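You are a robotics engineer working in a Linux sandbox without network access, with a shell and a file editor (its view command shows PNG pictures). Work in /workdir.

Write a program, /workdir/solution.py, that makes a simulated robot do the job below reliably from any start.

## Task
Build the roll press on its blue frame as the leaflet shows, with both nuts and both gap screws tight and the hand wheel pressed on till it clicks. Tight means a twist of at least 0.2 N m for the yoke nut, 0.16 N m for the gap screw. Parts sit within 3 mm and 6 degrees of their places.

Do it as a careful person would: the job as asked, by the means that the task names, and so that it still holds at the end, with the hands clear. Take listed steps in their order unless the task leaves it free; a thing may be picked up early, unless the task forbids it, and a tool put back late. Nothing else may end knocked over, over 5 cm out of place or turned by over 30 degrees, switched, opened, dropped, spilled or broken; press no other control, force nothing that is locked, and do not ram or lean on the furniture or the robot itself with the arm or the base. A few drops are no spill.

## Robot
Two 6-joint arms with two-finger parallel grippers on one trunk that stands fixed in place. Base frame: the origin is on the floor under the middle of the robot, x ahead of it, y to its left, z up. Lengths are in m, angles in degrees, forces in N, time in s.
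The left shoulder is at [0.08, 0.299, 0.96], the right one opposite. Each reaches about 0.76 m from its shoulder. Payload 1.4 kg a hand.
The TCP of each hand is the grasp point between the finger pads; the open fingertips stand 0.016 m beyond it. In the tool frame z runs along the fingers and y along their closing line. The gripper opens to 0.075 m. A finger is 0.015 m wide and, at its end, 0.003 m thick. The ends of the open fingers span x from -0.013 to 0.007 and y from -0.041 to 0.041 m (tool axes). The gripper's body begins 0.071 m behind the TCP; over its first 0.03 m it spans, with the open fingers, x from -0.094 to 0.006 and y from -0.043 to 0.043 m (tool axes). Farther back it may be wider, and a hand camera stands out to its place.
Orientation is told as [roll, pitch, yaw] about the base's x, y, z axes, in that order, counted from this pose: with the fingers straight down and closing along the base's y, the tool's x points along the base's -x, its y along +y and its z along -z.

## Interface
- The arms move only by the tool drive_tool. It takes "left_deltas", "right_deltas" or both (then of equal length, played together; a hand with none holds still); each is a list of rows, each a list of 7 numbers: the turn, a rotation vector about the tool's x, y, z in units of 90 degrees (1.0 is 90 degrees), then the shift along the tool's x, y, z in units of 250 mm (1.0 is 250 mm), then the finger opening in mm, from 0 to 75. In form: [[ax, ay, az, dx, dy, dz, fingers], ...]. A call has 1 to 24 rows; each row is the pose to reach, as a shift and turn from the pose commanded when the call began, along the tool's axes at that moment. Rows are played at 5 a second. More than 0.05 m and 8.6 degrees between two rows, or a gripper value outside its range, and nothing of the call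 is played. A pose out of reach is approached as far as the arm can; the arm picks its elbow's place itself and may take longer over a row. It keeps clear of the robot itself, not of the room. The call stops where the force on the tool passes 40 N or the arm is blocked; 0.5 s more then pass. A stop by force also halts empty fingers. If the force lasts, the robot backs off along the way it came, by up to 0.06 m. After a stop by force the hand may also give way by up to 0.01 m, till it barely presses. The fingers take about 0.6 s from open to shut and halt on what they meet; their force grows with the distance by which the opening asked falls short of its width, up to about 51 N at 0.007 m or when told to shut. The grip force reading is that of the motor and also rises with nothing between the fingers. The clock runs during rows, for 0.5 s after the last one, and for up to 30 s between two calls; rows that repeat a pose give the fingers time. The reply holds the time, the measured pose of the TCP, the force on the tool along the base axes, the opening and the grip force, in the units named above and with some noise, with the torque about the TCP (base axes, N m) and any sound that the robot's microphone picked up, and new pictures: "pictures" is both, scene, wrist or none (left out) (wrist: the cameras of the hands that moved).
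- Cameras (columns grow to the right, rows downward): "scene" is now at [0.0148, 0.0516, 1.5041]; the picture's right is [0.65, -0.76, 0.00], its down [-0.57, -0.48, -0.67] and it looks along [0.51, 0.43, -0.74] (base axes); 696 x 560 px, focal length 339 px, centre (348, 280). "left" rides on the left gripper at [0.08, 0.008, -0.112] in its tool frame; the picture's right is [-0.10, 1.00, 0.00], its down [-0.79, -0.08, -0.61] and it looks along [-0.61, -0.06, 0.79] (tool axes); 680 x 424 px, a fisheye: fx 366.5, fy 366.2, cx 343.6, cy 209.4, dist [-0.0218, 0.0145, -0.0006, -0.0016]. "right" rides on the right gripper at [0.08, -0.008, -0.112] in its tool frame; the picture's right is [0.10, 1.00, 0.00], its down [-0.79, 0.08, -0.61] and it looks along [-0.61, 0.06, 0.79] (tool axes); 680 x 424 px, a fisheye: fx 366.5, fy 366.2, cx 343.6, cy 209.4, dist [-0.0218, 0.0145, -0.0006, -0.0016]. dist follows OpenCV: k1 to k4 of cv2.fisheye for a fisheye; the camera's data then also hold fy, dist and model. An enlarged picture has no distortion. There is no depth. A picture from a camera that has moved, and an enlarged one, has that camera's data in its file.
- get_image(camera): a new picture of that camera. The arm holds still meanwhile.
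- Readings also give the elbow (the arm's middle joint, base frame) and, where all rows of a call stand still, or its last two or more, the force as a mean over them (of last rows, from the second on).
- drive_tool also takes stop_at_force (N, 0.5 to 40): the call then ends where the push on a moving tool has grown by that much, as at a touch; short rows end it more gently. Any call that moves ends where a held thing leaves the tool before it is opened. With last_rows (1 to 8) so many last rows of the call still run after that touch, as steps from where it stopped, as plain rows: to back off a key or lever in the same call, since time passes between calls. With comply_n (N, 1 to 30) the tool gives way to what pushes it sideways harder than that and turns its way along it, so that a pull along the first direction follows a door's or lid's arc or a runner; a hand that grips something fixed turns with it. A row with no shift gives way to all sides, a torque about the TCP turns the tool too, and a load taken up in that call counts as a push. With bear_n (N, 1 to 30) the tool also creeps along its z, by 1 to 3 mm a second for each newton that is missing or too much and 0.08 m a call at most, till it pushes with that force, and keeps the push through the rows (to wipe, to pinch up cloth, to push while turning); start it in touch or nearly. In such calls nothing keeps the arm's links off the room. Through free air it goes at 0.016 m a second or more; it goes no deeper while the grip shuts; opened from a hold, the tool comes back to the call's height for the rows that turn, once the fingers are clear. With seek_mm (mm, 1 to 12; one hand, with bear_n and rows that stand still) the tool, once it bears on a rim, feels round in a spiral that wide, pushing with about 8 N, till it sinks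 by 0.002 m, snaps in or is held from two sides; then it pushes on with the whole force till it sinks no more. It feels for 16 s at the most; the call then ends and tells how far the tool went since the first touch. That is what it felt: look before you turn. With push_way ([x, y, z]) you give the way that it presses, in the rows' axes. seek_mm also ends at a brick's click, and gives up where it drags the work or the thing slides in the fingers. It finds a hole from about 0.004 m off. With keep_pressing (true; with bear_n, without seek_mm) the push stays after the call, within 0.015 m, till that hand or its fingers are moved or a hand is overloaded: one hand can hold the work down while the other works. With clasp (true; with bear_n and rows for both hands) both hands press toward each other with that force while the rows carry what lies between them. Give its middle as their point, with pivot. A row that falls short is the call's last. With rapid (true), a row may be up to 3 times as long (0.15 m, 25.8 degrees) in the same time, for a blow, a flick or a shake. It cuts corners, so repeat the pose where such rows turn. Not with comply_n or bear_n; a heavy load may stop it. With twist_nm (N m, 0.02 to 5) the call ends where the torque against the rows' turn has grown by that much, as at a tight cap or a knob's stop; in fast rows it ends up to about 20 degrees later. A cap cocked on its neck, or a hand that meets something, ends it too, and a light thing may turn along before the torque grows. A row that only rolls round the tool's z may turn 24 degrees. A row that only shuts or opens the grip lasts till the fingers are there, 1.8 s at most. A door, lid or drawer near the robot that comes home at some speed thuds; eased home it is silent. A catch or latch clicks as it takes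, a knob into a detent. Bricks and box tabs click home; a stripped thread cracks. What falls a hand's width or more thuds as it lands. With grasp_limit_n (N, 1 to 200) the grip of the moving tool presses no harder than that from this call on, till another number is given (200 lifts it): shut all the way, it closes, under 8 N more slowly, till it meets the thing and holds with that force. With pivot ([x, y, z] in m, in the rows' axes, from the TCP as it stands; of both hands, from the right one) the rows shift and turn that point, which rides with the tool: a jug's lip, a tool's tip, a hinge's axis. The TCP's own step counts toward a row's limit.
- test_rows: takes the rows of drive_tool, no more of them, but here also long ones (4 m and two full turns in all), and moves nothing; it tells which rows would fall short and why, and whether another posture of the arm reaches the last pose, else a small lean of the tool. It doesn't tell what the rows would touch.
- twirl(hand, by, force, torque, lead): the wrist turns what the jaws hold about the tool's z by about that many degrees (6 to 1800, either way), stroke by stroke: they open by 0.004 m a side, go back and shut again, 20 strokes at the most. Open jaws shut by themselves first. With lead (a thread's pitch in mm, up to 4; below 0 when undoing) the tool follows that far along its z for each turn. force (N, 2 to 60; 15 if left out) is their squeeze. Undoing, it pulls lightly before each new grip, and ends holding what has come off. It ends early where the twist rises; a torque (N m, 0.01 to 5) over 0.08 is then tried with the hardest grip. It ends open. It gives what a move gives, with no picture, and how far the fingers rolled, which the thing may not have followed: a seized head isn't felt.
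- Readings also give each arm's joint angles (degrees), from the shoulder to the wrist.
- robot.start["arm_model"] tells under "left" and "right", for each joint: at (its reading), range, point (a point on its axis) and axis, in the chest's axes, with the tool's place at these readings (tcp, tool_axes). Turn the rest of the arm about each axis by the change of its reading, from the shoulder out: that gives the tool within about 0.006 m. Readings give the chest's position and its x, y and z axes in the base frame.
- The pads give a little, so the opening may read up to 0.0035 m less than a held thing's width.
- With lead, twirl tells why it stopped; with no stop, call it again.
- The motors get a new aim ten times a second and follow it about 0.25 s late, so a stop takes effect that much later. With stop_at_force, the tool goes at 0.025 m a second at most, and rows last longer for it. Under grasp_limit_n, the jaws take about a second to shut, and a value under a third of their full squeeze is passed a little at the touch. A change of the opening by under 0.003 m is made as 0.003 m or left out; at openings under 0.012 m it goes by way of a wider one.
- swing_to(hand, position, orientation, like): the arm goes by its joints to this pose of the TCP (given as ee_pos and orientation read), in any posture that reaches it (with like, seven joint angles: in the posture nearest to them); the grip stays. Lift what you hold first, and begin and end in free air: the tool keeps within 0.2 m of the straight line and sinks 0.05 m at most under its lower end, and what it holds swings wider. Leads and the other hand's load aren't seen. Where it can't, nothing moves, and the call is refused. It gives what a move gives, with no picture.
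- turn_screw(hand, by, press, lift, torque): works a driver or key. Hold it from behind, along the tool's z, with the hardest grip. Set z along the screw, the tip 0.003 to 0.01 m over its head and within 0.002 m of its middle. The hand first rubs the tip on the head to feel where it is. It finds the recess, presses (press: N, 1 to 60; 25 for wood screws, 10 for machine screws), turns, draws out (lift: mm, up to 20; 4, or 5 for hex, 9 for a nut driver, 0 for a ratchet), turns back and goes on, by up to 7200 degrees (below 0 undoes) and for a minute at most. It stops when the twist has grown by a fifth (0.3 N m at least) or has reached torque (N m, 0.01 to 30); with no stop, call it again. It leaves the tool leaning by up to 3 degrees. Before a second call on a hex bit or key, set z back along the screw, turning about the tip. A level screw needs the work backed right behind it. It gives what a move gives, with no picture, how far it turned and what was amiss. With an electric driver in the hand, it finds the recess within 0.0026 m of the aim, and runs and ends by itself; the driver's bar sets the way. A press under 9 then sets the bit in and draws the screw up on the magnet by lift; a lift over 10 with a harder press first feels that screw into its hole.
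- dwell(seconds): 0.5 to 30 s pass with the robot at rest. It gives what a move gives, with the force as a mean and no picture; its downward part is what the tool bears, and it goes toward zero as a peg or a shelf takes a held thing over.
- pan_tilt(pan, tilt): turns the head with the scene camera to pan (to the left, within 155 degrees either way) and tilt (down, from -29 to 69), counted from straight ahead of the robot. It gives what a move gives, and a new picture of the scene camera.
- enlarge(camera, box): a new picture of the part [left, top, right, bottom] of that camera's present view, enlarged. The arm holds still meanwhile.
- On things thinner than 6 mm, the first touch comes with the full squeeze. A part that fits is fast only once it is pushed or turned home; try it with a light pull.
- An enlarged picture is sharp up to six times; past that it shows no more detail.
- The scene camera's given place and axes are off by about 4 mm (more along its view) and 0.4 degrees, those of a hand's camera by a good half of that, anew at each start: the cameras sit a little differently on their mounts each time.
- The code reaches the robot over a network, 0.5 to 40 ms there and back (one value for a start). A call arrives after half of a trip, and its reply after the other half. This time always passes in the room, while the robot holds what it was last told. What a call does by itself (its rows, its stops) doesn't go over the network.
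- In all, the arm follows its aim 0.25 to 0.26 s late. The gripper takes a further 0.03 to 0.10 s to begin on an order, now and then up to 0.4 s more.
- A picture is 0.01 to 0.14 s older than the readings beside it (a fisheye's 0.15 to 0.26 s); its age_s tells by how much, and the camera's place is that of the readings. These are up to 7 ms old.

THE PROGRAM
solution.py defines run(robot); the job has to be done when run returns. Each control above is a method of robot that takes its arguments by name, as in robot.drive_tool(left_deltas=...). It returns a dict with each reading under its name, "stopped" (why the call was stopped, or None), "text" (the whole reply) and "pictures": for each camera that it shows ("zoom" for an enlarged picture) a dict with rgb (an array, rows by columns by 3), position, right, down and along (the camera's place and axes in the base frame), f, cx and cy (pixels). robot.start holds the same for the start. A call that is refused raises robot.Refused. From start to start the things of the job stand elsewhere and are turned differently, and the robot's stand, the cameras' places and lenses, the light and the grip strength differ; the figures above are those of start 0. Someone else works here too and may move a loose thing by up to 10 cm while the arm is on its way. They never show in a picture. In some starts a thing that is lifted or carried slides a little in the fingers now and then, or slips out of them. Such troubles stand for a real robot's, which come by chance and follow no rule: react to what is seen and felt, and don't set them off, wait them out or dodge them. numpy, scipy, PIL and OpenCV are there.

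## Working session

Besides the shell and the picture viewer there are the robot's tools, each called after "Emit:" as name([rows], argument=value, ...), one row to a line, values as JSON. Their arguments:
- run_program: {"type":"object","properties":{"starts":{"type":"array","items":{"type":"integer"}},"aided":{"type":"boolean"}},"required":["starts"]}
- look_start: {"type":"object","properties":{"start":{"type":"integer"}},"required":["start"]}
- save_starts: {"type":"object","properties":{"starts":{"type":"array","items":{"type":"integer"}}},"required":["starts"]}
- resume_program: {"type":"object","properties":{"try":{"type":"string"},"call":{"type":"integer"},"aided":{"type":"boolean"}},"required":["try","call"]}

Start 0 reads:
t: 0.0
left_ee_pos: [0.2719, 0.2902, 1.0106]
left_orientation: [0.8, -0.1, -0.2]
left_ft_force: [-0.8, -0.7, 0.1]
left_ft_torque: [0.01, -0.01, -0.04]
left_grip_width: 0.0749
left_finger_force: 0.1
left_joint angles: [2.8, -3.3, 0.0, 100.8, 82.4, 90.8, 2.5]
left_elbow: [0.0649, 0.3001, 1.2242]
right_ee_pos: [0.39, -0.3043, 0.8834]
right_orientation: [-0.6, 1.5, 0.5]
right_ft_force: [0.3, -0.4, 0.5]
right_ft_torque: [-0.01, -0.02, -0.04]
right_grip_width: 0.0749
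right_finger_force: 0.0
right_joint angles: [-0.3, 26.8, 0.0, 93.9, 60.8, 90.6, -0.8]
right_elbow: [0.199, -0.301, 1.196]
chest position: [-0.0, -0.0, 0.9599]
chest axes: [[1.0, 0.0, 0.0], [0.0, 1.0, 0.0], [0.0, 0.0, 1.0]]
head pan, tilt: [40.3, 47.9]
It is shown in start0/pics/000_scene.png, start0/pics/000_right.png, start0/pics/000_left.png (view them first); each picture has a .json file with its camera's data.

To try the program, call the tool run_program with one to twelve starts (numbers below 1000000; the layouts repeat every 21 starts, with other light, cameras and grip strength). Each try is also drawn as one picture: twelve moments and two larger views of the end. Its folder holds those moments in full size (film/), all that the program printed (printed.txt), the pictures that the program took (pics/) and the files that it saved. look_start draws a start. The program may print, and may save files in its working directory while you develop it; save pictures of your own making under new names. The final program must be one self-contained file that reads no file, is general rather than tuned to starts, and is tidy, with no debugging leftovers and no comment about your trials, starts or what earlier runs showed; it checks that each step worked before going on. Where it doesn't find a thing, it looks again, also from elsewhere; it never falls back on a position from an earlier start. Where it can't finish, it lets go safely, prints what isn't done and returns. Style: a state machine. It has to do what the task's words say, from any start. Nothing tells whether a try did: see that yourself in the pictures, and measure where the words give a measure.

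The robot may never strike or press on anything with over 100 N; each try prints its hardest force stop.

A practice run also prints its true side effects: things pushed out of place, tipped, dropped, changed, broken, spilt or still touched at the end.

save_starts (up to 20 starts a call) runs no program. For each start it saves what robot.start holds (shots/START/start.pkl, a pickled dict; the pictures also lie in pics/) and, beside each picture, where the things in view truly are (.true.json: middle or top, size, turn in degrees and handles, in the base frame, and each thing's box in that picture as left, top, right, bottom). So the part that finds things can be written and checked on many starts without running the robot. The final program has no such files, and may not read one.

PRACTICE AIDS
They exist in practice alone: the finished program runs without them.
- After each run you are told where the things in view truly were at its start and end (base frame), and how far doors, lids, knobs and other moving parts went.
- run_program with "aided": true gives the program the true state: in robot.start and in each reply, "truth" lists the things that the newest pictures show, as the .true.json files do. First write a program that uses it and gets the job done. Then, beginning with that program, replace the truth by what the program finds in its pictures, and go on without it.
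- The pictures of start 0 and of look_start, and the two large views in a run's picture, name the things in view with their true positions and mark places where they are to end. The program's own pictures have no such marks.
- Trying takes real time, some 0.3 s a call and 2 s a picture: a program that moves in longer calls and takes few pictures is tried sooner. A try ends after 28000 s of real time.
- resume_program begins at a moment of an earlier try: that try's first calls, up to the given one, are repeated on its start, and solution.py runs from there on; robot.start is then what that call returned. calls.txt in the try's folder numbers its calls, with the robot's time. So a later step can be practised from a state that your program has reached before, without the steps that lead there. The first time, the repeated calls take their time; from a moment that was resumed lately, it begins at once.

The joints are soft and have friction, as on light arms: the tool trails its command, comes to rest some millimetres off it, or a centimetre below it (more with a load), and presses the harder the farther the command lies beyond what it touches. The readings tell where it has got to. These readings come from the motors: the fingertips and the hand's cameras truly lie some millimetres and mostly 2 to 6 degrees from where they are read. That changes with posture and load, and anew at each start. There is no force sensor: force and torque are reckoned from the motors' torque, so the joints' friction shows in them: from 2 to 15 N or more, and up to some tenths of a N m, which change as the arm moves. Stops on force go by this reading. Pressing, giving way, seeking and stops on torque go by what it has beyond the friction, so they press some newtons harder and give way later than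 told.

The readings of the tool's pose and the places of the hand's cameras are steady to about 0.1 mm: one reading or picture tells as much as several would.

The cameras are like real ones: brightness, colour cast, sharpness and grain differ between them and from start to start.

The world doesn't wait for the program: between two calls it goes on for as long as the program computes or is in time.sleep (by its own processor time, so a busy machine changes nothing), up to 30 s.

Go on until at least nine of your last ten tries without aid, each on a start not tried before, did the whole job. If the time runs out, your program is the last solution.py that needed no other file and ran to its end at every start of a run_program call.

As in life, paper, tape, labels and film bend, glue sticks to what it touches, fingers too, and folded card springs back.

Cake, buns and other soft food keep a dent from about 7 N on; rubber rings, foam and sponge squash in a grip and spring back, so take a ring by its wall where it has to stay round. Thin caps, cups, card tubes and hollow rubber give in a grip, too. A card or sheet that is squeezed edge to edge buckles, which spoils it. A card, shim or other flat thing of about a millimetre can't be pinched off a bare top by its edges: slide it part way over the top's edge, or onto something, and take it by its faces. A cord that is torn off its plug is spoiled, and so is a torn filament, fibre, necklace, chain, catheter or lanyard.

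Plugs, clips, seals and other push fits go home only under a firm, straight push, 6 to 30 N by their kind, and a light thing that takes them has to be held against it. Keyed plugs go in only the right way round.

```bash
cd /workdir; ls -laR . | head -50; for f in start0/pics/*.json; do echo $f; cat $f; echo; done; nproc; free -g; python3 -c "import cv2, scipy, numpy; print(cv2.__version__, scipy.__version__, numpy.__version__)"
```

```text
.:
total 16
drwxr-xr-x  4 agent agent 4096 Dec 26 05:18 .
drwxr-xr-x 22 root  root  4096 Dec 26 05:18 ..
drwxr-xr-x  2 agent agent 4096 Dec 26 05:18 pics
drwxr-xr-x  3 agent agent 4096 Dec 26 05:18 start0

./pics:
total 8
drwxr-xr-x 2 agent agent 4096 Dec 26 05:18 .
drwxr-xr-x 4 agent agent 4096 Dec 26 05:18 ..

./start0:
total 12
drwxr-xr-x 3 agent agent 4096 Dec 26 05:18 .
drwxr-xr-x 4 agent agent 4096 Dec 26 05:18 ..
drwxr-xr-x 2 agent agent 4096 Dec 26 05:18 pics

./start0/pics:
total 1428
drwxr-xr-x 2 agent agent   4096 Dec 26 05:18 .
drwxr-xr-x 3 agent agent   4096 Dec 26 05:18 ..
-rw-r--r-- 1 agent agent    276 Jan  1  1970 000_left.json
-rw-r--r-- 1 agent agent 476597 Jan  1  1970 000_left.png
-rw-r--r-- 1 agent agent    275 Jan  1  1970 000_right.json
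-rw-r--r-- 1 agent agent 359587 Jan  1  1970 000_right.png
-rw-r--r-- 1 agent agent    196 Jan  1  1970 000_scene.json
-rw-r--r-- 1 agent agent 598649 Jan  1  1970 000_scene.png
start0/pics/000_left.json
{"position": [0.1921, 0.2975, 1.1225], "right": [0.1042, 0.9945, 0.013], "down": [0.7861, -0.0903, 0.6114], "along": [0.6093, -0.0536, -0.7911], "f": 366.5, "cx": 343.6, "cy": 209.4, "fy": 366.2, "dist": [-0.0218, 0.0145, -0.0006, -0.0016], "model": "fisheye", "age_s": 0.251}
start0/pics/000_right.json
{"position": [0.3139, -0.3113, 0.9969], "right": [-0.1042, 0.9945, -0.009], "down": [0.803, 0.0895, 0.5891], "along": [0.5868, 0.0542, -0.8079], "f": 366.5, "cx": 343.6, "cy": 209.4, "fy": 366.2, "dist": [-0.0218, 0.0145, -0.0006, -0.0016], "model": "fisheye", "age_s": 0.24}
start0/pics/000_scene.json
{"position": [0.0148, 0.0516, 1.5041], "right": [0.647, -0.7625, 0.0], "down": [-0.5653, -0.4797, -0.671], "along": [0.5116, 0.4342, -0.7414], "f": 339.4, "cx": 348.0, "cy": 280.0, "age_s": 0.036}
2
               total        used        free      shared  buff/cache   available
Mem:               3           0           3           0           0           3
Swap:              0           0           0
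4.12.0 1.16.1 2.3.5
```

View /workdir/start0/pics/000_scene.png

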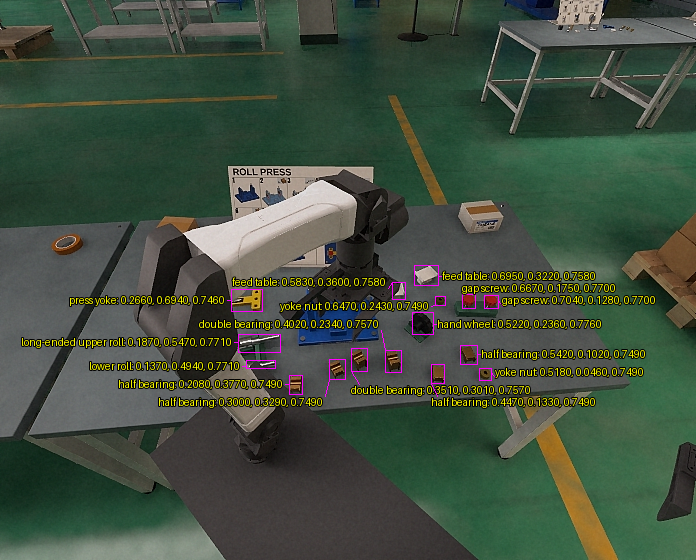

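View /workdir/start0/pics/000_right.png

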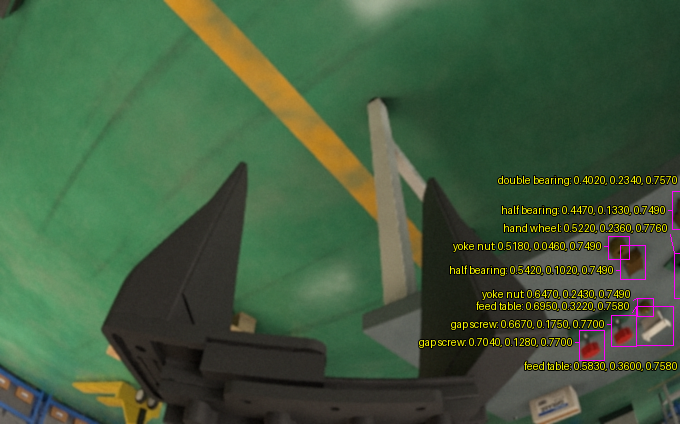

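View /workdir/start0/pics/000_left.png

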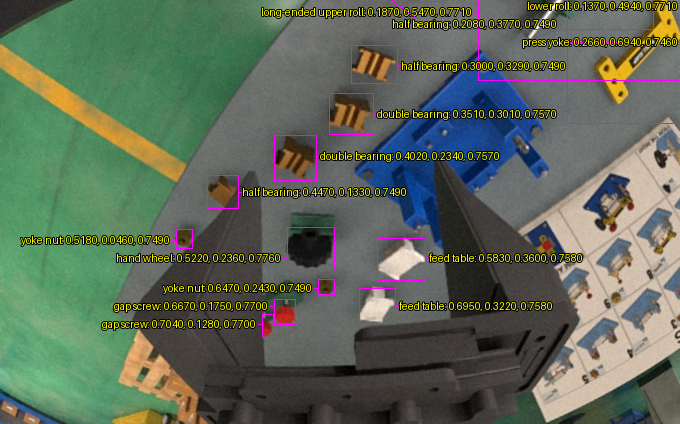

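Emit:
save_starts(starts=[0,1,2,3,4,5,6,7,8,9,10,11,12,13,14,15,16,17,18,19])

```text
shots/0: start.pkl, pics/000_scene.true.json, pics/000_right.true.json, pics/000_left.true.json
shots/1: start.pkl, pics/000_scene.true.json, pics/000_right.true.json, pics/000_left.true.json
shots/2: start.pkl, pics/000_scene.true.json, pics/000_right.true.json, pics/000_left.true.json
shots/3: start.pkl, pics/000_scene.true.json, pics/000_right.true.json, pics/000_left.true.json
shots/4: start.pkl, pics/000_scene.true.json, pics/000_right.true.json, pics/000_left.true.json
shots/5: start.pkl, pics/000_scene.true.json, pics/000_right.true.json, pics/000_left.true.json
shots/6: start.pkl, 
shots/7: start.pkl, pics/000_scene.true.json, pics/000_right.true.json, pics/000_left.true.json
shots/8: start.pkl, pics/000_scene.true.json, pics/000_right.true.json, pics/000_left.true.json
shots/9: start.pkl, 
shots/10: start.pkl, pics/000_scene.true.json, pics/000_right.true.json, pics/000_left.true.json
shots/11: start.pkl, 
shots/12: start.pkl, 
shots/13: start.pkl, pics/000_scene.true.json, pics/000_right.true.json, pics/000_left.true.json
shots/14: start.pkl, 
shots/15: start.pkl, pics/000_scene.true.json, pics/000_right.true.json, pics/000_left.true.json
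shots/16: start.pkl, pics/000_scene.true.json, pics/000_right.true.json, pics/000_left.true.json
shots/17: start.pkl, pics/000_scene.true.json, pics/000_right.true.json, pics/000_left.true.json
shots/18: start.pkl, 
shots/19: start.pkl, pics/000_scene.true.json, pics/000_right.true.json, pics/000_left.true.json
```

```bash
cd /workdir; ls -R shots/0 shots/6; cat shots/0/pics/000_scene.true.json; echo; python3 -c "
import pickle
d=pickle.load(open('shots/0/start.pkl','rb'))
for k,v in d.items():
    if k=='pictures':
        for c,p in v.items(): print(c,{a:(b if a!='rgb' else b.shape) for a,b in p.items()})
    else: print(k,':',v)
"
```

```text
shots/0:
pics
start.pkl

shots/0/pics:
000_left.json
000_left.png
000_left.true.json
000_right.json
000_right.png
000_right.true.json
000_scene.json
000_scene.png
000_scene.true.json

shots/6:
pics
start.pkl

shots/6/pics:
000_left.json
000_left.png
000_right.json
000_right.png
000_scene.json
000_scene.png
{"time_s": 0.0, "things": [{"name": "lower roll", "centre": [0.137, 0.494, 0.771], "size": [0.037, 0.037, 0.171], "yaw": 55.0, "tilt": 90, "foot_top_z": [0.752, 0.79], "box": [246, 360, 275, 368]}, {"name": "long-ended upper roll", "centre": [0.187, 0.547, 0.771], "size": [0.037, 0.037, 0.192], "yaw": 55.0, "tilt": 90, "foot_top_z": [0.752, 0.79], "box": [238, 334, 280, 352]}, {"name": "press yoke", "centre": [0.266, 0.694, 0.746], "size": [0.156, 0.072, 0.012], "yaw": -42.0, "tilt": 0, "foot_top_z": [0.74, 0.752], "box": [231, 289, 262, 311]}, {"name": "half bearing", "centre": [0.208, 0.377, 0.749], "size": [0.025, 0.039, 0.018], "yaw": -49.0, "tilt": 0, "foot_top_z": [0.74, 0.758], "box": [289, 375, 302, 394]}, {"name": "double bearing", "centre": [0.351, 0.301, 0.757], "size": [0.025, 0.039, 0.034], "yaw": -22.0, "tilt":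 0, "foot_top_z": [0.74, 0.774], "box": [351, 348, 367, 371]}, {"name": "half bearing", "centre": [0.447, 0.133, 0.749], "size": [0.025, 0.039, 0.018], "yaw": -56.0, "tilt": 180, "foot_top_z": [0.74, 0.758], "box": [431, 364, 444, 383]}, {"name": "feed table", "centre": [0.583, 0.36, 0.758], "size": [0.054, 0.042, 0.037], "yaw": -46.0, "tilt": 0, "foot_top_z": [0.74, 0.777], "box": [392, 282, 405, 299]}, {"name": "half bearing", "centre": [0.3, 0.329, 0.749], "size": [0.025, 0.039, 0.018], "yaw": -24.0, "tilt": 0, "foot_top_z": [0.74, 0.758], "box": [329, 359, 345, 379]}, {"name": "double bearing", "centre": [0.402, 0.234, 0.757], "size": [0.025, 0.039, 0.034], "yaw": -37.0, "tilt": 0, "foot_top_z": [0.74, 0.774], "box": [385, 350, 401, 372]}, {"name": "half bearing", "centre": [0.542, 0.102, 0.749], "size": [0.025, 0.039, 0.018], "yaw": -40.0, "tilt": 180, "foot_top_z": [0.74, 0.758], "box": [460, 345, 477, 364]}, {"name": "feed table", "centre": [0.695, 0.322, 0.758], "size": [0.054, 0.042, 0.037], "yaw": -21.0, "tilt": 0, "foot_top_z": [0.74, 0.777], "box": [414, 265, 438, 285]}, {"name": "yoke nut", "centre": [0.647, 0.243, 0.749], "size": [0.023, 0.023, 0.018], "yaw": -61.0, "tilt": 0, "foot_top_z": [0.74, 0.758], "box": [435, 296, 445, 305]}, {"name": "gap screw", "centre": [0.667, 0.175, 0.77], "size": [0.031, 0.031, 0.053], "yaw": -52.0, "tilt": 0, "foot_top_z": [0.744, 0.797], "box": [462, 294, 475, 308]}, {"name": "yoke nut", "centre": [0.518, 0.046, 0.749], "size": [0.023, 0.023, 0.018], "yaw": -41.0, "tilt": 0, "foot_top_z": [0.74, 0.758], "box": [479, 368, 491, 380]}, {"name": "gap screw", "centre": [0.704, 0.128, 0.77], "size": [0.031, 0.031, 0.053], "yaw": -52.0, "tilt": 0, "foot_top_z": [0.744, 0.797], "box": [484, 295, 498, 308]}, {"name": "hand wheel",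 "centre": [0.522, 0.236, 0.776], "size": [0.061, 0.061, 0.034], "yaw": 79.0, "tilt": 90, "foot_top_z": [0.743, 0.809], "box": [412, 312, 433, 334]}]}
stopped : None
text : t: 0.0
left_ee_pos: [0.2719, 0.2902, 1.0106]
left_orientation: [0.8, -0.1, -0.2]
left_ft_force: [-0.8, -0.7, 0.1]
left_ft_torque: [0.01, -0.01, -0.04]
left_grip_width: 0.0749
left_finger_force: 0.1
left_joint angles: [2.8, -3.3, 0.0, 100.8, 82.4, 90.8, 2.5]
left_elbow: [0.0649, 0.3001, 1.2242]
right_ee_pos: [0.39, -0.3043, 0.8834]
right_orientation: [-0.6, 1.5, 0.5]
right_ft_force: [0.3, -0.4, 0.5]
right_ft_torque: [-0.01, -0.02, -0.04]
right_grip_width: 0.0749
right_finger_force: 0.0
right_joint angles: [-0.3, 26.8, 0.0, 93.9, 60.8, 90.6, -0.8]
right_elbow: [0.199, -0.301, 1.196]
chest position: [-0.0, -0.0, 0.9599]
chest axes: [[1.0, 0.0, 0.0], [0.0, 1.0, 0.0], [0.0, 0.0, 1.0]]
head pan, tilt: [40.3, 47.9]
t : 0.0
left_ee_pos : [0.2719, 0.2902, 1.0106]
left_orientation : [0.8, -0.1, -0.2]
left_ft_force : [-0.8, -0.7, 0.1]
left_ft_torque : [0.01, -0.01, -0.04]
left_grip_width : 0.0749
left_finger_force : 0.1
left_joint angles : [2.8, -3.3, 0.0, 100.8, 82.4, 90.8, 2.5]
left_elbow : [0.0649, 0.3001, 1.2242]
right_ee_pos : [0.39, -0.3043, 0.8834]
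right_orientation : [-0.6, 1.5, 0.5]
right_ft_force : [0.3, -0.4, 0.5]
right_ft_torque : [-0.01, -0.02, -0.04]
right_grip_width : 0.0749
right_finger_force : 0.0
right_joint angles : [-0.3, 26.8, 0.0, 93.9, 60.8, 90.6, -0.8]
right_elbow : [0.199, -0.301, 1.196]
chest position : [-0.0, -0.0, 0.9599]
chest axes : [[1.0, 0.0, 0.0], [0.0, 1.0, 0.0], [0.0, 0.0, 1.0]]
head pan, tilt : [40.3, 47.9]
scene {'position': array([0.0148, 0.0516, 1.5041]), 'right': array([ 0.647 , -0.7625,  0.    ]), 'down': array([-0.5653, -0.4797, -0.671 ]), 'along': array([ 0.5116,  0.4342, -0.7414]), 'f': 339.4, 'cx': 348.0, 'cy': 280.0, 'age_s': 0.036, 'rgb': (560, 696, 3)}
right {'position': array([ 0.3139, -0.3113,  0.9969]), 'right': array([-0.1042,  0.9945, -0.009 ]), 'down': array([0.803 , 0.0895, 0.5891]), 'along': array([ 0.5868,  0.0542, -0.8079]), 'f': 366.5, 'cx': 343.6, 'cy': 209.4, 'fy': 366.2, 'dist': array([-0.0218,  0.0145, -0.0006, -0.0016]), 'model': 'fisheye', 'age_s': 0.24, 'rgb': (424, 680, 3)}
left {'position': array([0.1921, 0.2975, 1.1225]), 'right': array([0.1042, 0.9945, 0.013 ]), 'down': array([ 0.7861, -0.0903,  0.6114]), 'along': array([ 0.6093, -0.0536, -0.7911]), 'f': 366.5, 'cx': 343.6, 'cy': 209.4, 'fy': 366.2, 'dist': array([-0.0218,  0.0145, -0.0006, -0.0016]), 'model': 'fisheye', 'age_s': 0.251, 'rgb': (424, 680, 3)}
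arm_model : {'left': {'at': [2.76, -3.25, 0.0, 100.78, 82.43, 90.79, 2.51], 'range': [[-148.0, 173.0], [-88.0, 118.0], [0.0, 0.0], [2.0, 175.0], [-88.0, 88.0], [2.0, 178.0], [-118.0, 118.0]], 'point': [[0.06, 0.3, -0.0409], [0.08, 0.299, 0.0], [0.08, 0.299, 0.0], [0.065, 0.2997, 0.2636], [0.3155, 0.2877, 0.291], [0.355, 0.2858, 0.217], [0.3156, 0.2882, 0.1817]], 'axis': [[0.0, 0.0, -1.0], [0.0482, 0.9988, 0.0], [0.0, 0.0, 0.0], [0.0482, 0.9988, 0.0], [0.0482, 0.9988, 0.0], [0.9988, -0.0482, 0.0007], [-0.0014, -0.0137, 0.9999]], 'slides': [False, False, False, False, False, False, False], 'tcp': [0.2718, 0.2901, 0.0506], 'tool_axes': [[-1.0, 0.0043, -0.0013], [0.0043, 0.9999, 0.0137], [0.0014, 0.0137, -0.9999]]}, 'right': {'at': [-0.32, 26.77, 0.0, 93.9, 60.84, 90.64, -0.84], 'range': [[-148.0, 173.0], [-88.0, 118.0], [0.0, 0.0], [2.0, 175.0], [-88.0, 88.0], [2.0, 178.0], [-118.0, 118.0]], 'point': [[0.06, -0.3, -0.0409], [0.08, -0.3001, 0.0], [0.08, -0.3001, 0.0], [0.1989, -0.3007, 0.2357], [0.4402, -0.3021, 0.1623], [0.4778, -0.3023, 0.0873], [0.4373, -0.3025, 0.053]], 'axis': [[0.0, 0.0, 1.0], [0.0055, 1.0, 0.0], [0.0, 0.0, 0.0], [0.0055, 1.0, 0.0], [0.0055, 1.0, 0.0], [-0.9996, 0.0055, 0.0265], [-0.0266, -0.011, -0.9996]], 'slides': [False, False, False, False, False, False, False], 'tcp': [0.3899, -0.3043, -0.0767], 'tool_axes': [[-0.9996, -0.0091, 0.0267], [-0.0094, 0.9999, -0.0107], [-0.0266, -0.011, -0.9996]]}}
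```

Emit:
save_starts(starts=[20,21,22,27,30,32,33,35,39])

```text
shots/20: start.pkl, 
shots/21: start.pkl, pics/000_scene.true.json, pics/000_right.true.json, pics/000_left.true.json
shots/22: start.pkl, pics/000_scene.true.json, pics/000_right.true.json, pics/000_left.true.json
shots/27: start.pkl, 
shots/30: start.pkl, 
shots/32: start.pkl, 
shots/33: start.pkl, 
shots/35: start.pkl, 
shots/39: start.pkl, 
```

```bash
cd /workdir; mkdir -p w; cat > w/mont.py <<'E'
import sys,cv2,numpy as np
def mont(files,out,cols=3,scale=1.0,labels=None):
    ims=[cv2.imread(f) if isinstance(f,str) else f for f in files]
    ims=[cv2.resize(i,None,fx=scale,fy=scale,interpolation=cv2.INTER_AREA if scale<1 else cv2.INTER_CUBIC) for i in ims]
    h=max(i.shape[0] for i in ims); w=max(i.shape[1] for i in ims)
    rows=(len(ims)+cols-1)//cols
    M=np.zeros((rows*h,cols*w,3),np.uint8)
    for k,i in enumerate(ims):
        r,c=divmod(k,cols); M[r*h:r*h+i.shape[0],c*w:c*w+i.shape[1]]=i
        lab=labels[k] if labels else (files[k][-28:] if isinstance(files[k],str) else str(k))
        cv2.putText(M,lab,(c*w+3,r*h+14),0,0.45,(0,255,255),1)
    cv2.imwrite(out,M)
if __name__=='__main__':
    mont(sys.argv[4:],sys.argv[1],int(sys.argv[2]),float(sys.argv[3]))
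E
python3 w/mont.py w/m1.png 3 0.9 shots/{1,2,3,4,5,6,7,8,9}/pics/000_scene.png; python3 w/mont.py w/m2.png 3 0.9 shots/{10,11,12,13,14,15,16,17,18,19,20,21}/pics/000_scene.png
python3 - <<'E'
import pickle,json,os
for s in list(range(23))+[27,30]:
    d=pickle.load(open(f'shots/{s}/start.pkl','rb'))
    print(s,d['left_ee_pos'],d['right_ee_pos'],d['head pan, tilt'],d['chest position'],d['pictures']['scene']['f'],d['pictures']['left']['f'],d['pictures']['scene']['position'])
E
```

```text
0 [0.2719, 0.2902, 1.0106] [0.39, -0.3043, 0.8834] [40.3, 47.9] [-0.0, -0.0, 0.9599] 339.4 366.5 [0.0148 0.0516 1.5041]
1 [0.2586, 0.0807, 1.0122] [0.2378, -0.491, 1.0097] [-3.5, 52.7] [0.0, 0.0, 0.96] 303.3 366.5 [ 0.029  -0.0045  1.4976]
2 [0.2645, 0.0737, 1.0133] [0.3041, -0.2515, 1.0111] [-3.0, 55.3] [0.0, 0.0, 0.96] 326.0 366.5 [ 0.0266 -0.0037  1.4938]
3 [0.2579, 0.0811, 1.0126] [0.238, -0.49, 1.0093] [5.1, 56.9] [-0.0, 0.0001, 0.9601] 282.1 366.5 [0.0245 0.0063 1.4921]
4 [0.2609, 0.0726, 1.0128] [0.2351, -0.4926, 1.009] [-2.8, 55.3] [-0.0, 0.0001, 0.9601] 328.4 366.5 [ 0.0264 -0.0036  1.4942]
5 [0.2615, 0.0844, 1.0121] [0.3219, -0.2278, 1.0117] [2.1, 54.7] [0.0001, -0.0001, 0.96] 261.8 366.5 [0.0271 0.0026 1.495 ]
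6 [0.2792, 0.0438, 1.0154] [0.2306, -0.4955, 1.0114] [-7.5, 56.7] [0.0, -0.0, 0.9601] 325.6 366.5 [ 0.0244 -0.0093  1.4925]
7 [0.2669, 0.0637, 1.0136] [0.2755, -0.1889, 1.0114] [4.1, 56.8] [-0.0, 0.0002, 0.9599] 292.5 366.5 [0.0247 0.005  1.4923]
8 [0.2596, 0.2969, 1.0109] [0.3977, -0.302, 0.8824] [49.2, 63.9] [0.0, 0.0, 0.96] 288.2 366.5 [-0.005   0.0474  1.4838]
9 [0.2782, 0.4348, 1.0101] [0.243, -0.4856, 1.0103] [0.9, 54.2] [0.0001, -0.0, 0.9601] 356.9 366.5 [2.7700e-02 1.1000e-03 1.4957e+00]
10 [0.267, 0.0632, 1.0131] [0.3219, -0.2306, 1.0117] [3.2, 56.5] [-0.0001, -0.0, 0.9601] 283.1 366.5 [0.0251 0.0039 1.4927]
11 [0.2662, 0.0658, 1.0126] [0.324, -0.2246, 1.0118] [4.2, 55.9] [0.0, -0.0, 0.96] 312.9 366.5 [0.0256 0.0052 1.4935]
12 [0.2654, 0.0537, 1.0127] [0.2352, -0.4942, 1.0092] [-4.1, 55.6] [-0.0002, 0.0, 0.96] 337.2 366.5 [ 0.026  -0.0051  1.4938]
13 [0.2662, 0.0666, 1.0129] [0.3246, -0.223, 1.0119] [-1.7, 55.3] [-0.0002, 0.0, 0.96] 346.3 366.5 [ 0.0265 -0.0022  1.4943]
14 [0.2576, 0.088, 1.0135] [0.243, -0.4883, 1.0147] [-1.4, 59.9] [-0.0001, -0.0001, 0.96] 361.1 366.5 [ 0.0214 -0.0017  1.4887]
15 [0.2533, 0.0983, 1.013] [0.297, -0.1636, 1.0166] [7.0, 57.7] [-0.0, 0.0, 0.96] 280.6 366.5 [0.0234 0.0085 1.4912]
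16 [0.2689, 0.0524, 1.0145] [0.3246, -0.2234, 1.012] [0.9, 55.3] [-0.0001, 0.0, 0.9601] 309.8 366.5 [2.6600e-02 1.1000e-03 1.4943e+00]
17 [0.2537, 0.0947, 1.0137] [0.2388, -0.4829, 1.0125] [10.3, 60.6] [-0.0001, 0.0001, 0.96] 259.2 366.5 [0.0207 0.0122 1.4855]
18 [0.2705, 0.0442, 1.0135] [0.2915, -0.1586, 1.0122] [4.5, 56.5] [0.0001, 0.0, 0.96] 297.0 366.5 [0.025  0.0056 1.4928]
19 [0.2573, 0.0887, 1.0132] [0.2821, -0.1775, 1.0119] [1.9, 56.0] [0.0001, -0.0, 0.9599] 311.4 366.5 [0.0258 0.0023 1.4934]
20 [0.2786, 0.4343, 1.0098] [0.2762, -0.1868, 1.0111] [5.0, 45.0] [0.0001, 0.0002, 0.9602] 266.5 366.5 [0.0358 0.0072 1.5081]
21 [0.2976, 0.4314, 1.0109] [0.3899, -0.3033, 0.8834] [45.5, 50.2] [-0.0001, -0.0002, 0.96] 289.7 366.5 [0.0084 0.0554 1.5009]
22 [0.2666, 0.0664, 1.0131] [0.2805, -0.1826, 1.012] [4.3, 56.9] [0.0002, 0.0001, 0.9599] 288.0 366.5 [0.0246 0.0053 1.4922]
27 [0.2616, 0.082, 1.0147] [0.3179, -0.2346, 1.0115] [0.3, 50.6] [-0.0001, -0.0001, 0.96] 262.7 366.5 [3.1300e-02 4.0000e-04 1.5004e+00]
30 [0.257, 0.0966, 1.0121] [0.2433, -0.4862, 1.0098] [4.2, 49.9] [-0.0, -0.0001, 0.96] 333.0 366.5 [0.0317 0.0057 1.5013]
```

View /workdir/w/m1.png

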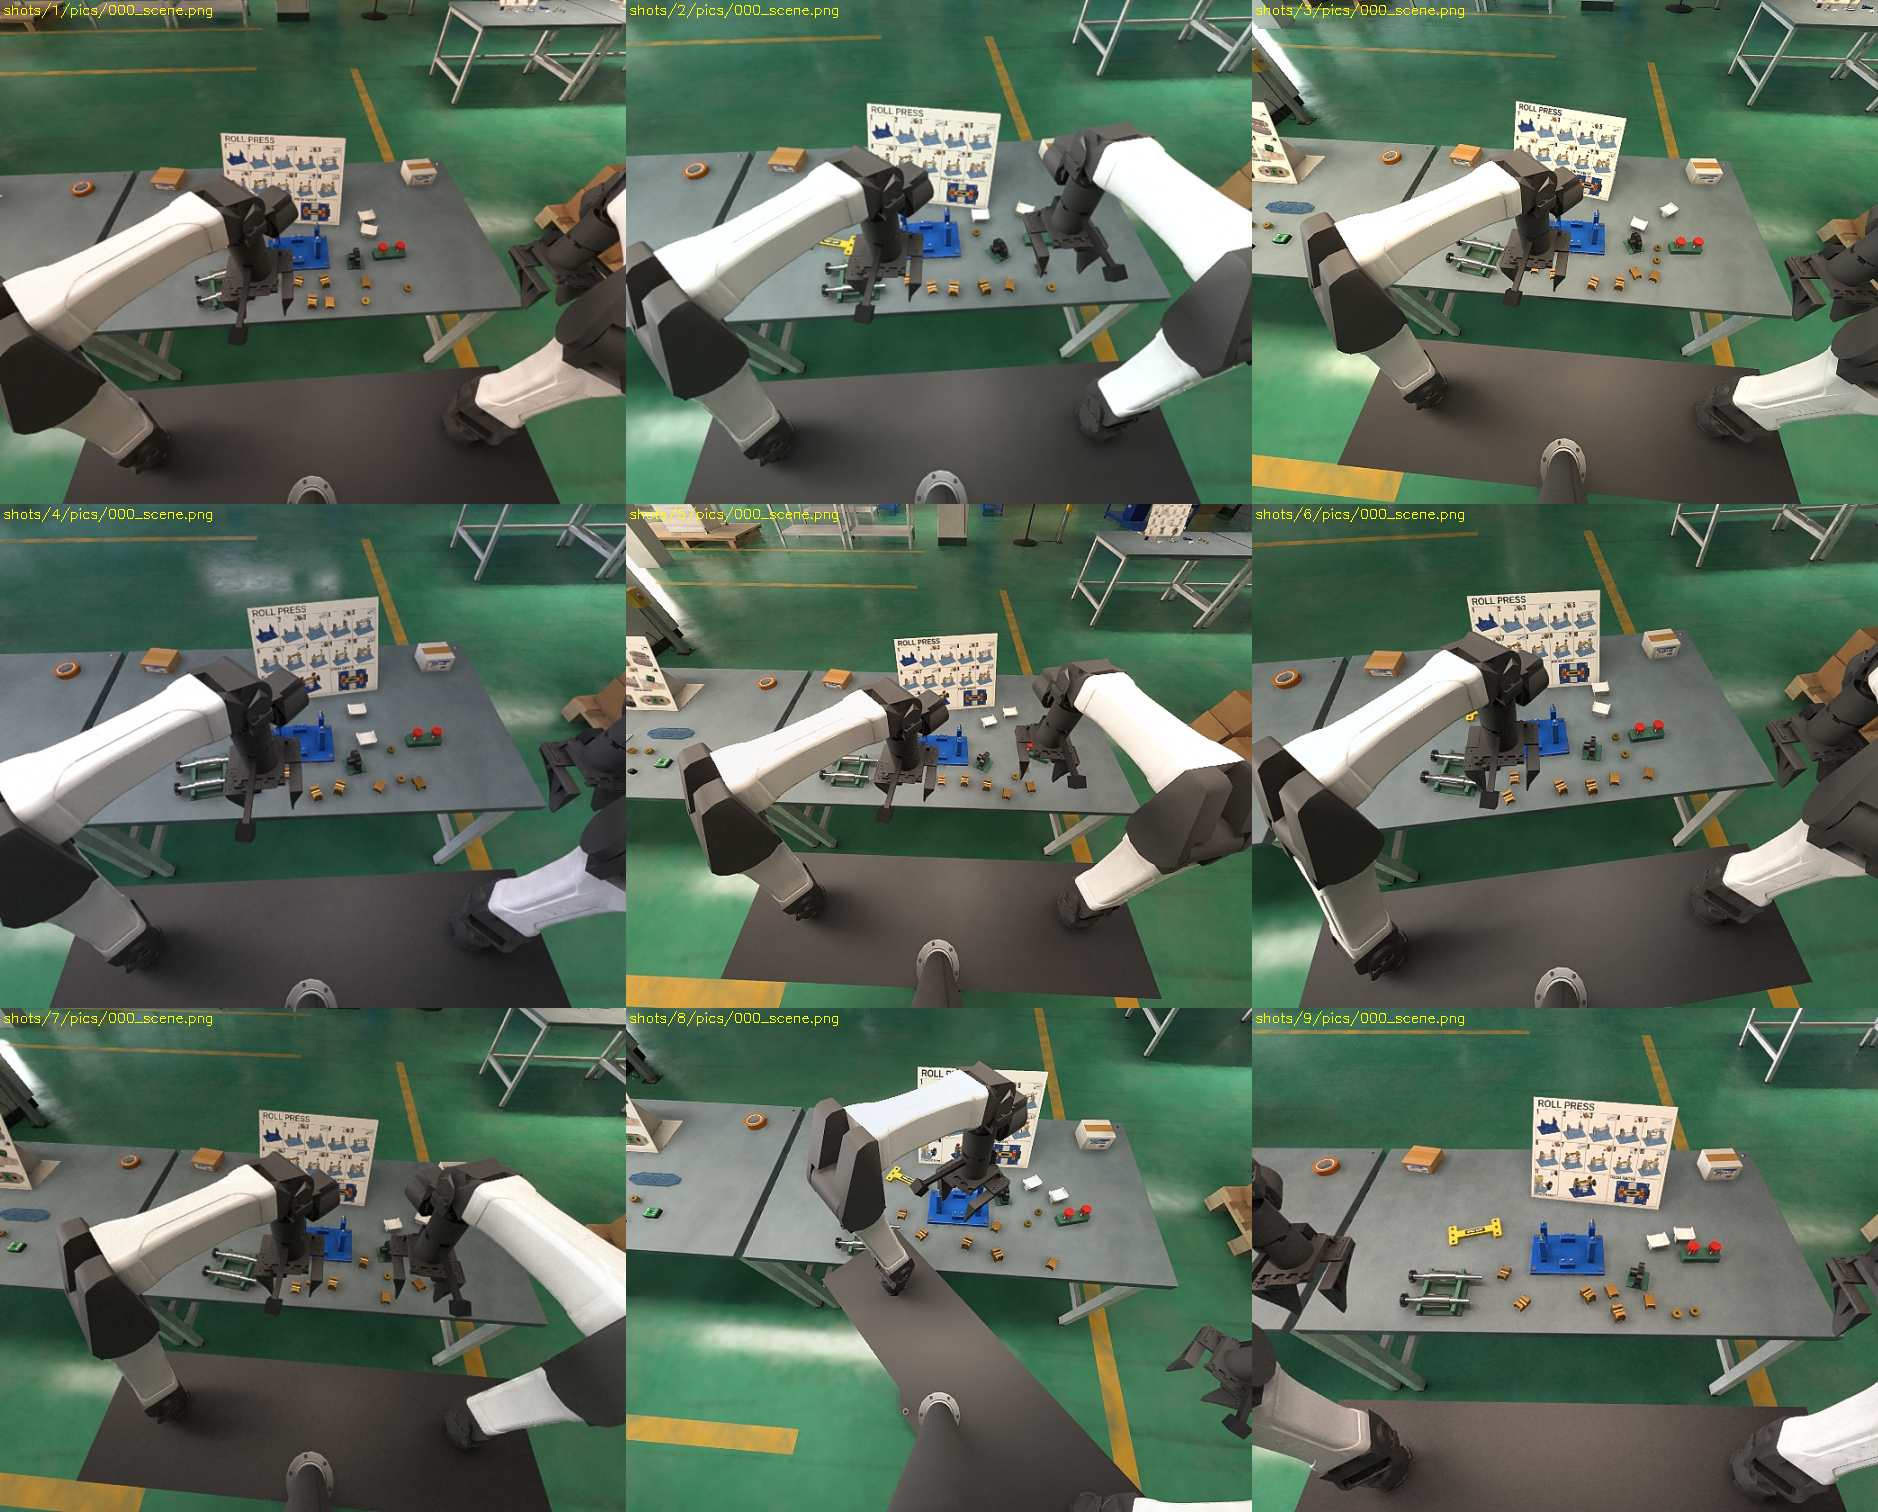

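View /workdir/w/m2.png

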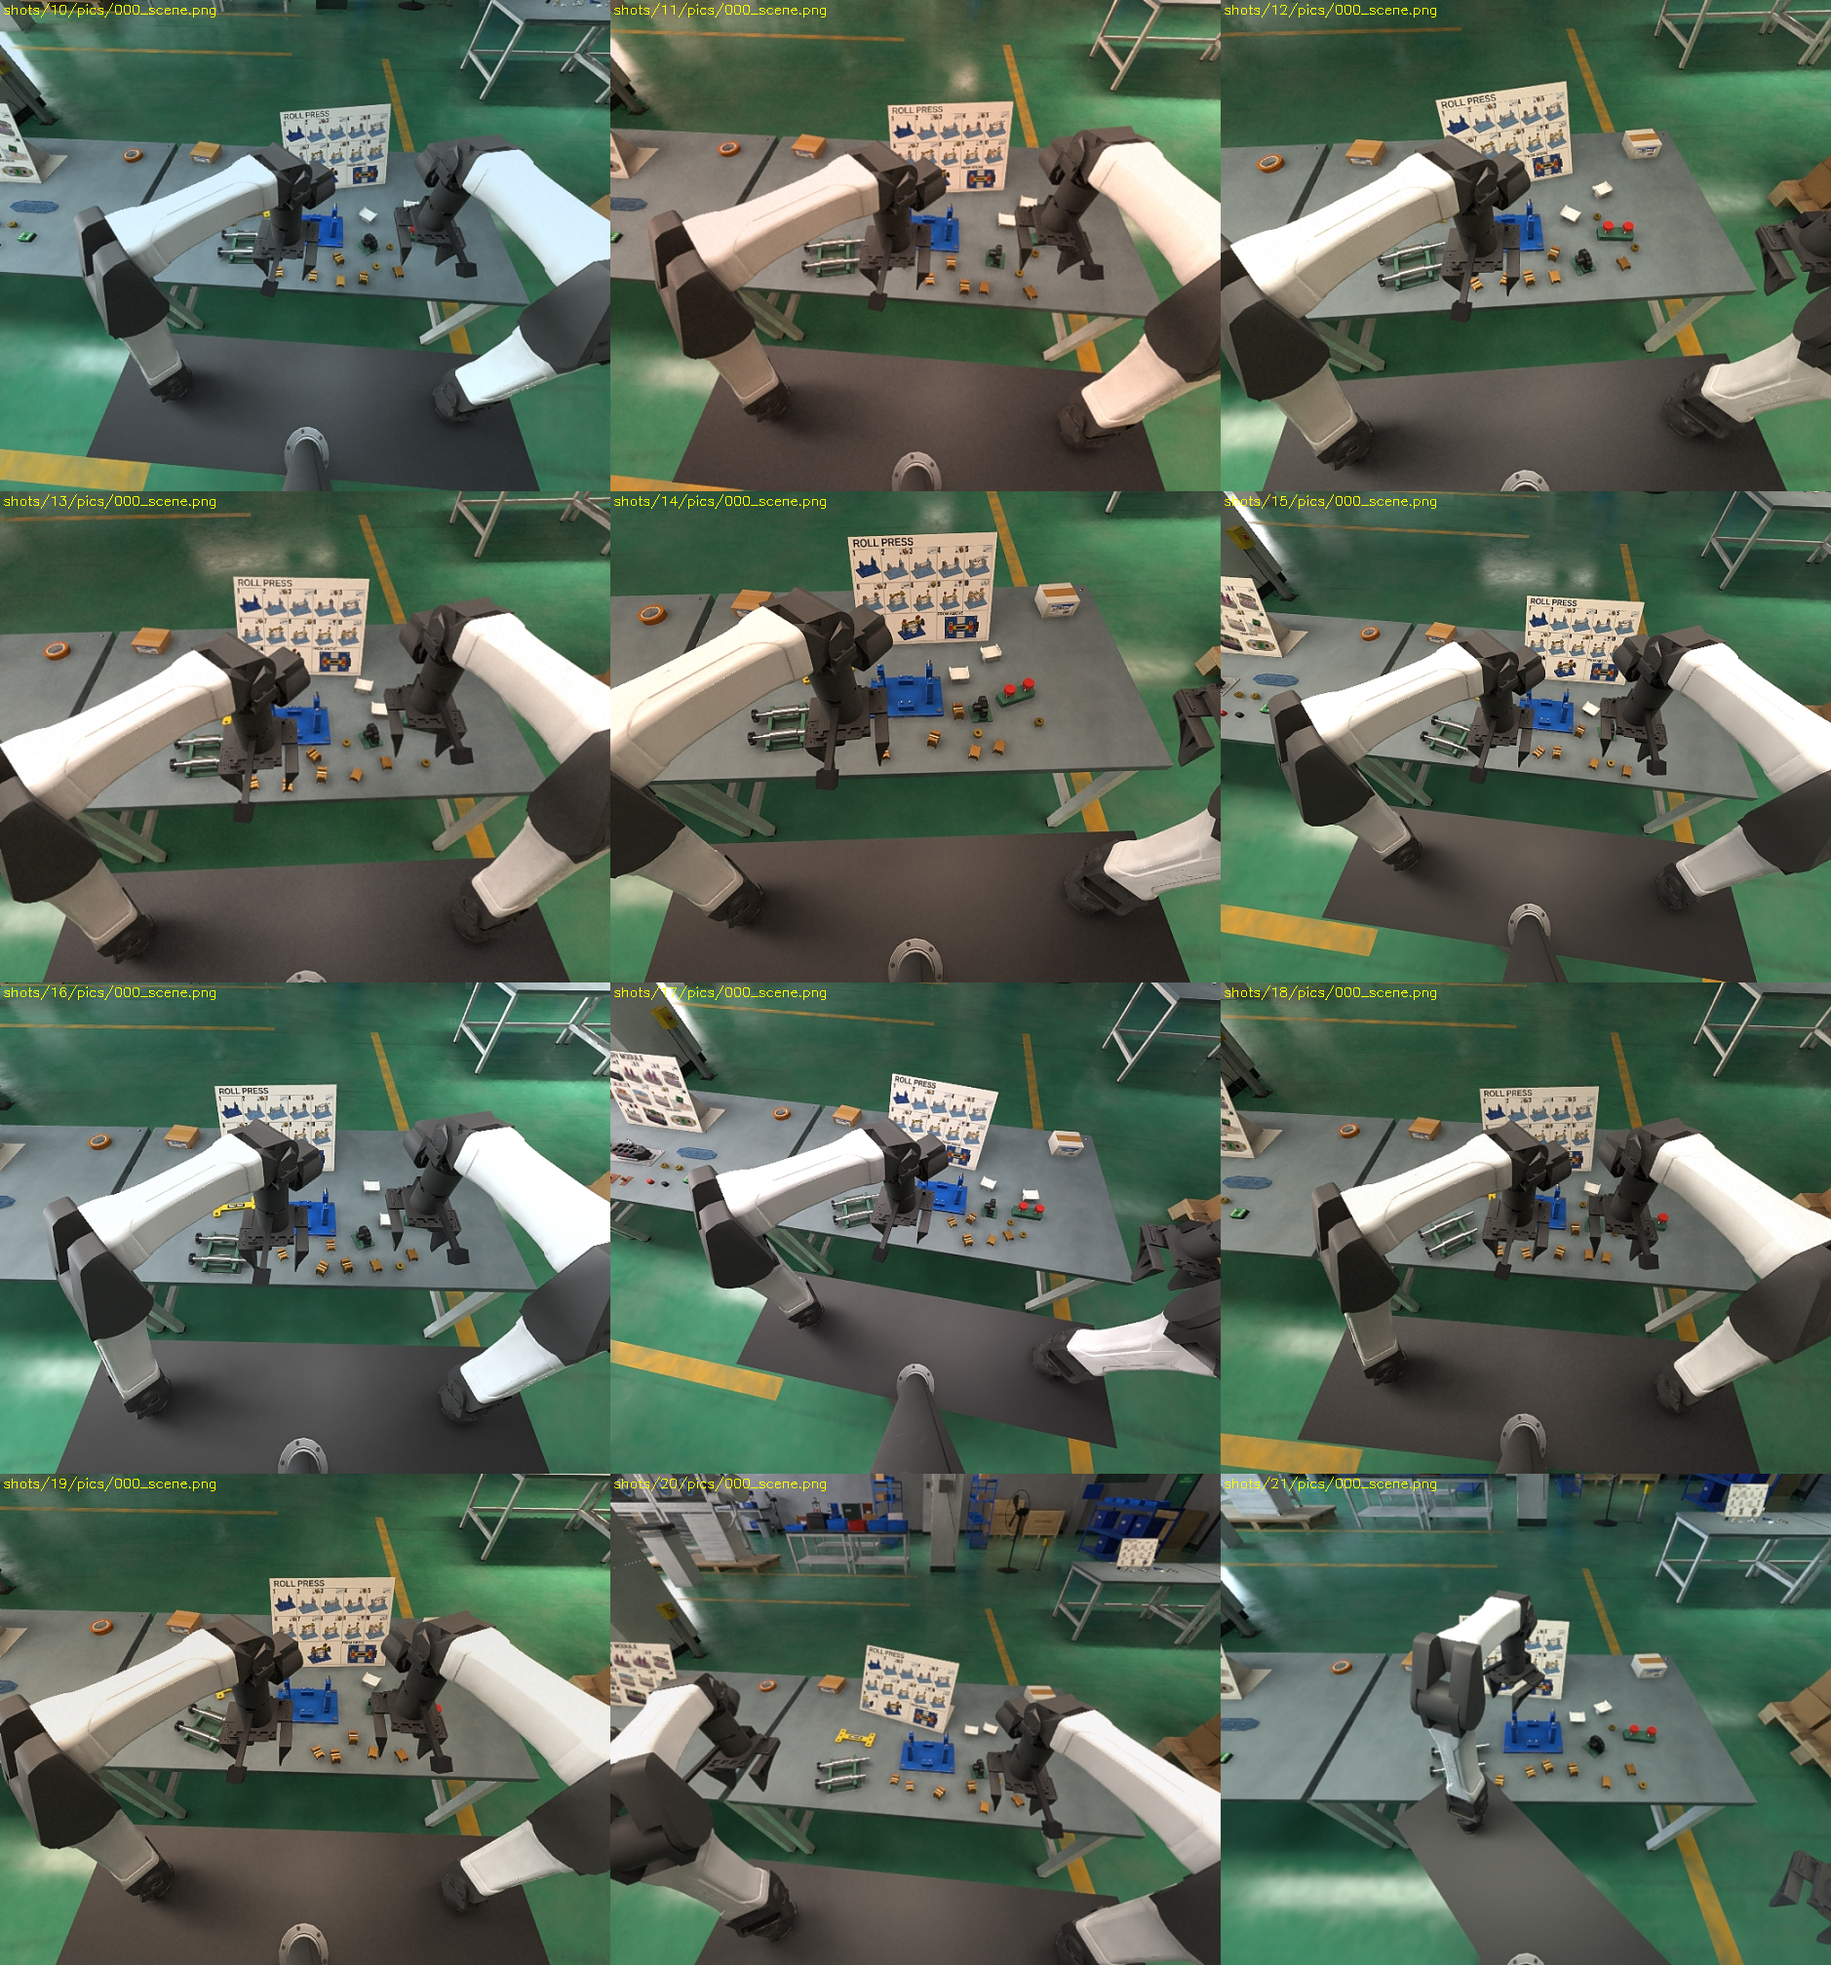

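```bash
cd /workdir; cat > solution.py <<'E'
import numpy as np, cv2
def save(name,r,cam='zoom'):
    cv2.imwrite(name+'.png',r['pictures'][cam]['rgb'][:,:,::-1])
    p=r['pictures'][cam]; print(name,{k:(v if k!='rgb' else v.shape) for k,v in p.items()})
def run(robot):
    r=robot.swing_to(hand='left',position=[0.25,0.5,1.02],orientation=[0,0,30]); print(r['text'])
    r=robot.pan_tilt(pan=0,tilt=45); print(r['text']); save('scene',r,'scene')
    p=r['pictures']['scene']
    def proj(P):
        d=np.array(P)-p['position']; z=d@p['along']; return np.array([p['cx']+p['f']*(d@p['right'])/z,p['cy']+p['f']*(d@p['down'])/z])
    r=robot.enlarge(camera='scene',box=[230,160,470,350]); save('z_all',r); print(r['text'])
    k=0
    for y in range(160,400,80):
        for x in range(200,500,100):
            r=robot.enlarge(camera='scene',box=[x,y,x+116,y+93]); save('z%02d'%k,r); k+=1
E
```

```text
(no output)
```

Emit:
run_program(starts=[1], aided=true)

```text
start 1: the program ran to its end; ended at 3 s after 12 calls; force stops 0; side effects: none; picture: runs/003_start1/film.png
truly, at the start (base frame, m): lower roll middle [0.434, 0.224, 0.771], turned 15.0 degrees; long-ended upper roll middle [0.506, 0.233, 0.771], turned 15.0 degrees; press yoke middle [0.638, 0.264, 0.746], turned -101.0 degrees; half bearing middle [0.472, 0.091, 0.749], turned -104.0 degrees; double bearing middle [0.465, -0.071, 0.757], turned -78.0 degrees; half bearing middle [0.394, -0.081, 0.749], turned -93.0 degrees; feed table middle [0.732, -0.252, 0.758], turned -81.0 degrees; half bearing middle [0.475, 0.01, 0.749], turned -109.0 degrees; double bearing middle [0.397, -0.028, 0.757], turned -98.0 degrees; half bearing middle [0.456, -0.202, 0.749], turned -96.0 degrees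; feed table middle [0.663, -0.248, 0.758], turned -111.0 degrees; yoke nut middle [0.391, -0.188, 0.749], turned -104.0 degrees; gap screw middle [0.565, -0.272, 0.77], turned -87.0 degrees; yoke nut middle [0.427, -0.329, 0.749], turned -60.0 degrees; gap screw middle [0.568, -0.332, 0.77], turned -87.0 degrees; hand wheel middle [0.54, -0.173, 0.776], turned -1.0 degrees
truly, at the end (base frame, m): lower roll middle [0.434, 0.224, 0.771], turned 15.0 degrees; long-ended upper roll middle [0.506, 0.233, 0.771], turned 15.0 degrees; press yoke middle [0.638, 0.264, 0.746], turned -101.0 degrees; half bearing middle [0.472, 0.091, 0.749], turned -104.0 degrees; double bearing middle [0.465, -0.071, 0.757], turned -78.0 degrees; half bearing middle [0.394, -0.081, 0.749], turned -93.0 degrees; feed table middle [0.732, -0.252, 0.758], turned -81.0 degrees; half bearing middle [0.475, 0.01, 0.749], turned -109.0 degrees; double bearing middle [0.397, -0.028, 0.757], turned -98.0 degrees; half bearing middle [0.456, -0.202, 0.749], turned -96.0 degrees; feed table middle [0.663, -0.248, 0.758], turned -111.0 degrees; yoke nut middle [0.391, -0.188, 0.749], turned -104.0 degrees; gap screw middle [0.565, -0.272, 0.77], turned -87.0 degrees; yoke nut middle [0.427, -0.329, 0.749], turned -60.0 degrees; gap screw middle [0.568, -0.332, 0.77], turned -87.0 degrees; hand wheel middle [0.54, -0.173, 0.776], turned -1.0 degrees
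y of its own
z00 {'position': array([ 3.6000e-02, -1.0000e-04,  1.5079e+00]), 'right': array([-0.0012, -1.    ,  0.    ]), 'down': array([-0.7088,  0.0008, -0.7054]), 'along': array([ 0.7054, -0.0008, -0.7088]), 'f': 1820.0, 'cx': 888.0, 'cy': 721.0, 'age_s': 0.023, 'rgb': (560, 696, 3)}
z01 {'position': array([ 3.6000e-02, -1.0000e-04,  1.5079e+00]), 'right': array([-0.0012, -1.    ,  0.    ]), 'down': array([-0.7088,  0.0008, -0.7054]), 'along': array([ 0.7054, -0.0008, -0.7088]), 'f': 1820.0, 'cx': 288.0, 'cy': 721.0, 'age_s': 0.039, 'rgb': (560, 696, 3)}
z02 {'position': array([ 3.6000e-02, -1.0000e-04,  1.5079e+00]), 'right': array([-0.0012, -1.    ,  0.    ]), 'down': array([-0.7088,  0.0008, -0.7054]), 'along': array([ 0.7054, -0.0008, -0.7088]), 'f': 1820.0, 'cx': -312.0, 'cy': 721.0, 'age_s': 0.046, 'rgb': (560, 696, 3)}
z03 {'position': array([ 3.6000e-02, -1.0000e-04,  1.5079e+00]), 'right': array([-0.0012, -1.    ,  0.    ]), 'down': array([-0.7088,  0.0008, -0.7054]), 'along': array([ 0.7054, -0.0008, -0.7088]), 'f': 1820.0, 'cx': 888.0, 'cy': 241.0, 'age_s': 0.03, 'rgb': (560, 696, 3)}
z04 {'position': array([ 3.6000e-02, -1.0000e-04,  1.5079e+00]), 'right': array([-0.0012, -1.    ,  0.    ]), 'down': array([-0.7088,  0.0008, -0.7054]), 'along': array([ 0.7054, -0.0008, -0.7088]), 'f': 1820.0, 'cx': 288.0, 'cy': 241.0, 'age_s': 0.047, 'rgb': (560, 696, 3)}
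z05 {'position': array([ 3.6000e-02, -1.0000e-04,  1.5079e+00]), 'right': array([-0.0012, -1.    ,  0.    ]), 'down': array([-0.7088,  0.0008, -0.7054]), 'along': array([ 0.7054, -0.0008, -0.7088]), 'f': 1820.0, 'cx': -312.0, 'cy': 241.0, 'age_s': 0.03, 'rgb': (560, 696, 3)}
z06 {'position': array([ 3.6000e-02, -1.0000e-04,  1.5079e+00]), 'right': array([-0.0012, -1.    ,  0.    ]), 'down': array([-0.7088,  0.0008, -0.7054]), 'along': array([ 0.7054, -0.0008, -0.7088]), 'f': 1820.0, 'cx': 888.0, 'cy': -239.0, 'age_s': 0.047, 'rgb': (560, 696, 3)}
z07 {'position': array([ 3.6000e-02, -1.0000e-04,  1.5079e+00]), 'right': array([-0.0012, -1.    ,  0.    ]), 'down': array([-0.7088,  0.0008, -0.7054]), 'along': array([ 0.7054, -0.0008, -0.7088]), 'f': 1820.0, 'cx': 288.0, 'cy': -239.0, 'age_s': 0.02, 'rgb': (560, 696, 3)}
z08 {'position': array([ 3.6000e-02, -1.0000e-04,  1.5079e+00]), 'right': array([-0.0012, -1.    ,  0.    ]), 'down': array([-0.7088,  0.0008, -0.7054]), 'along': array([ 0.7054, -0.0008, -0.7088]), 'f': 1820.0, 'cx': -312.0, 'cy': -239.0, 'age_s': 0.037, 'rgb': (560, 696, 3)}
```

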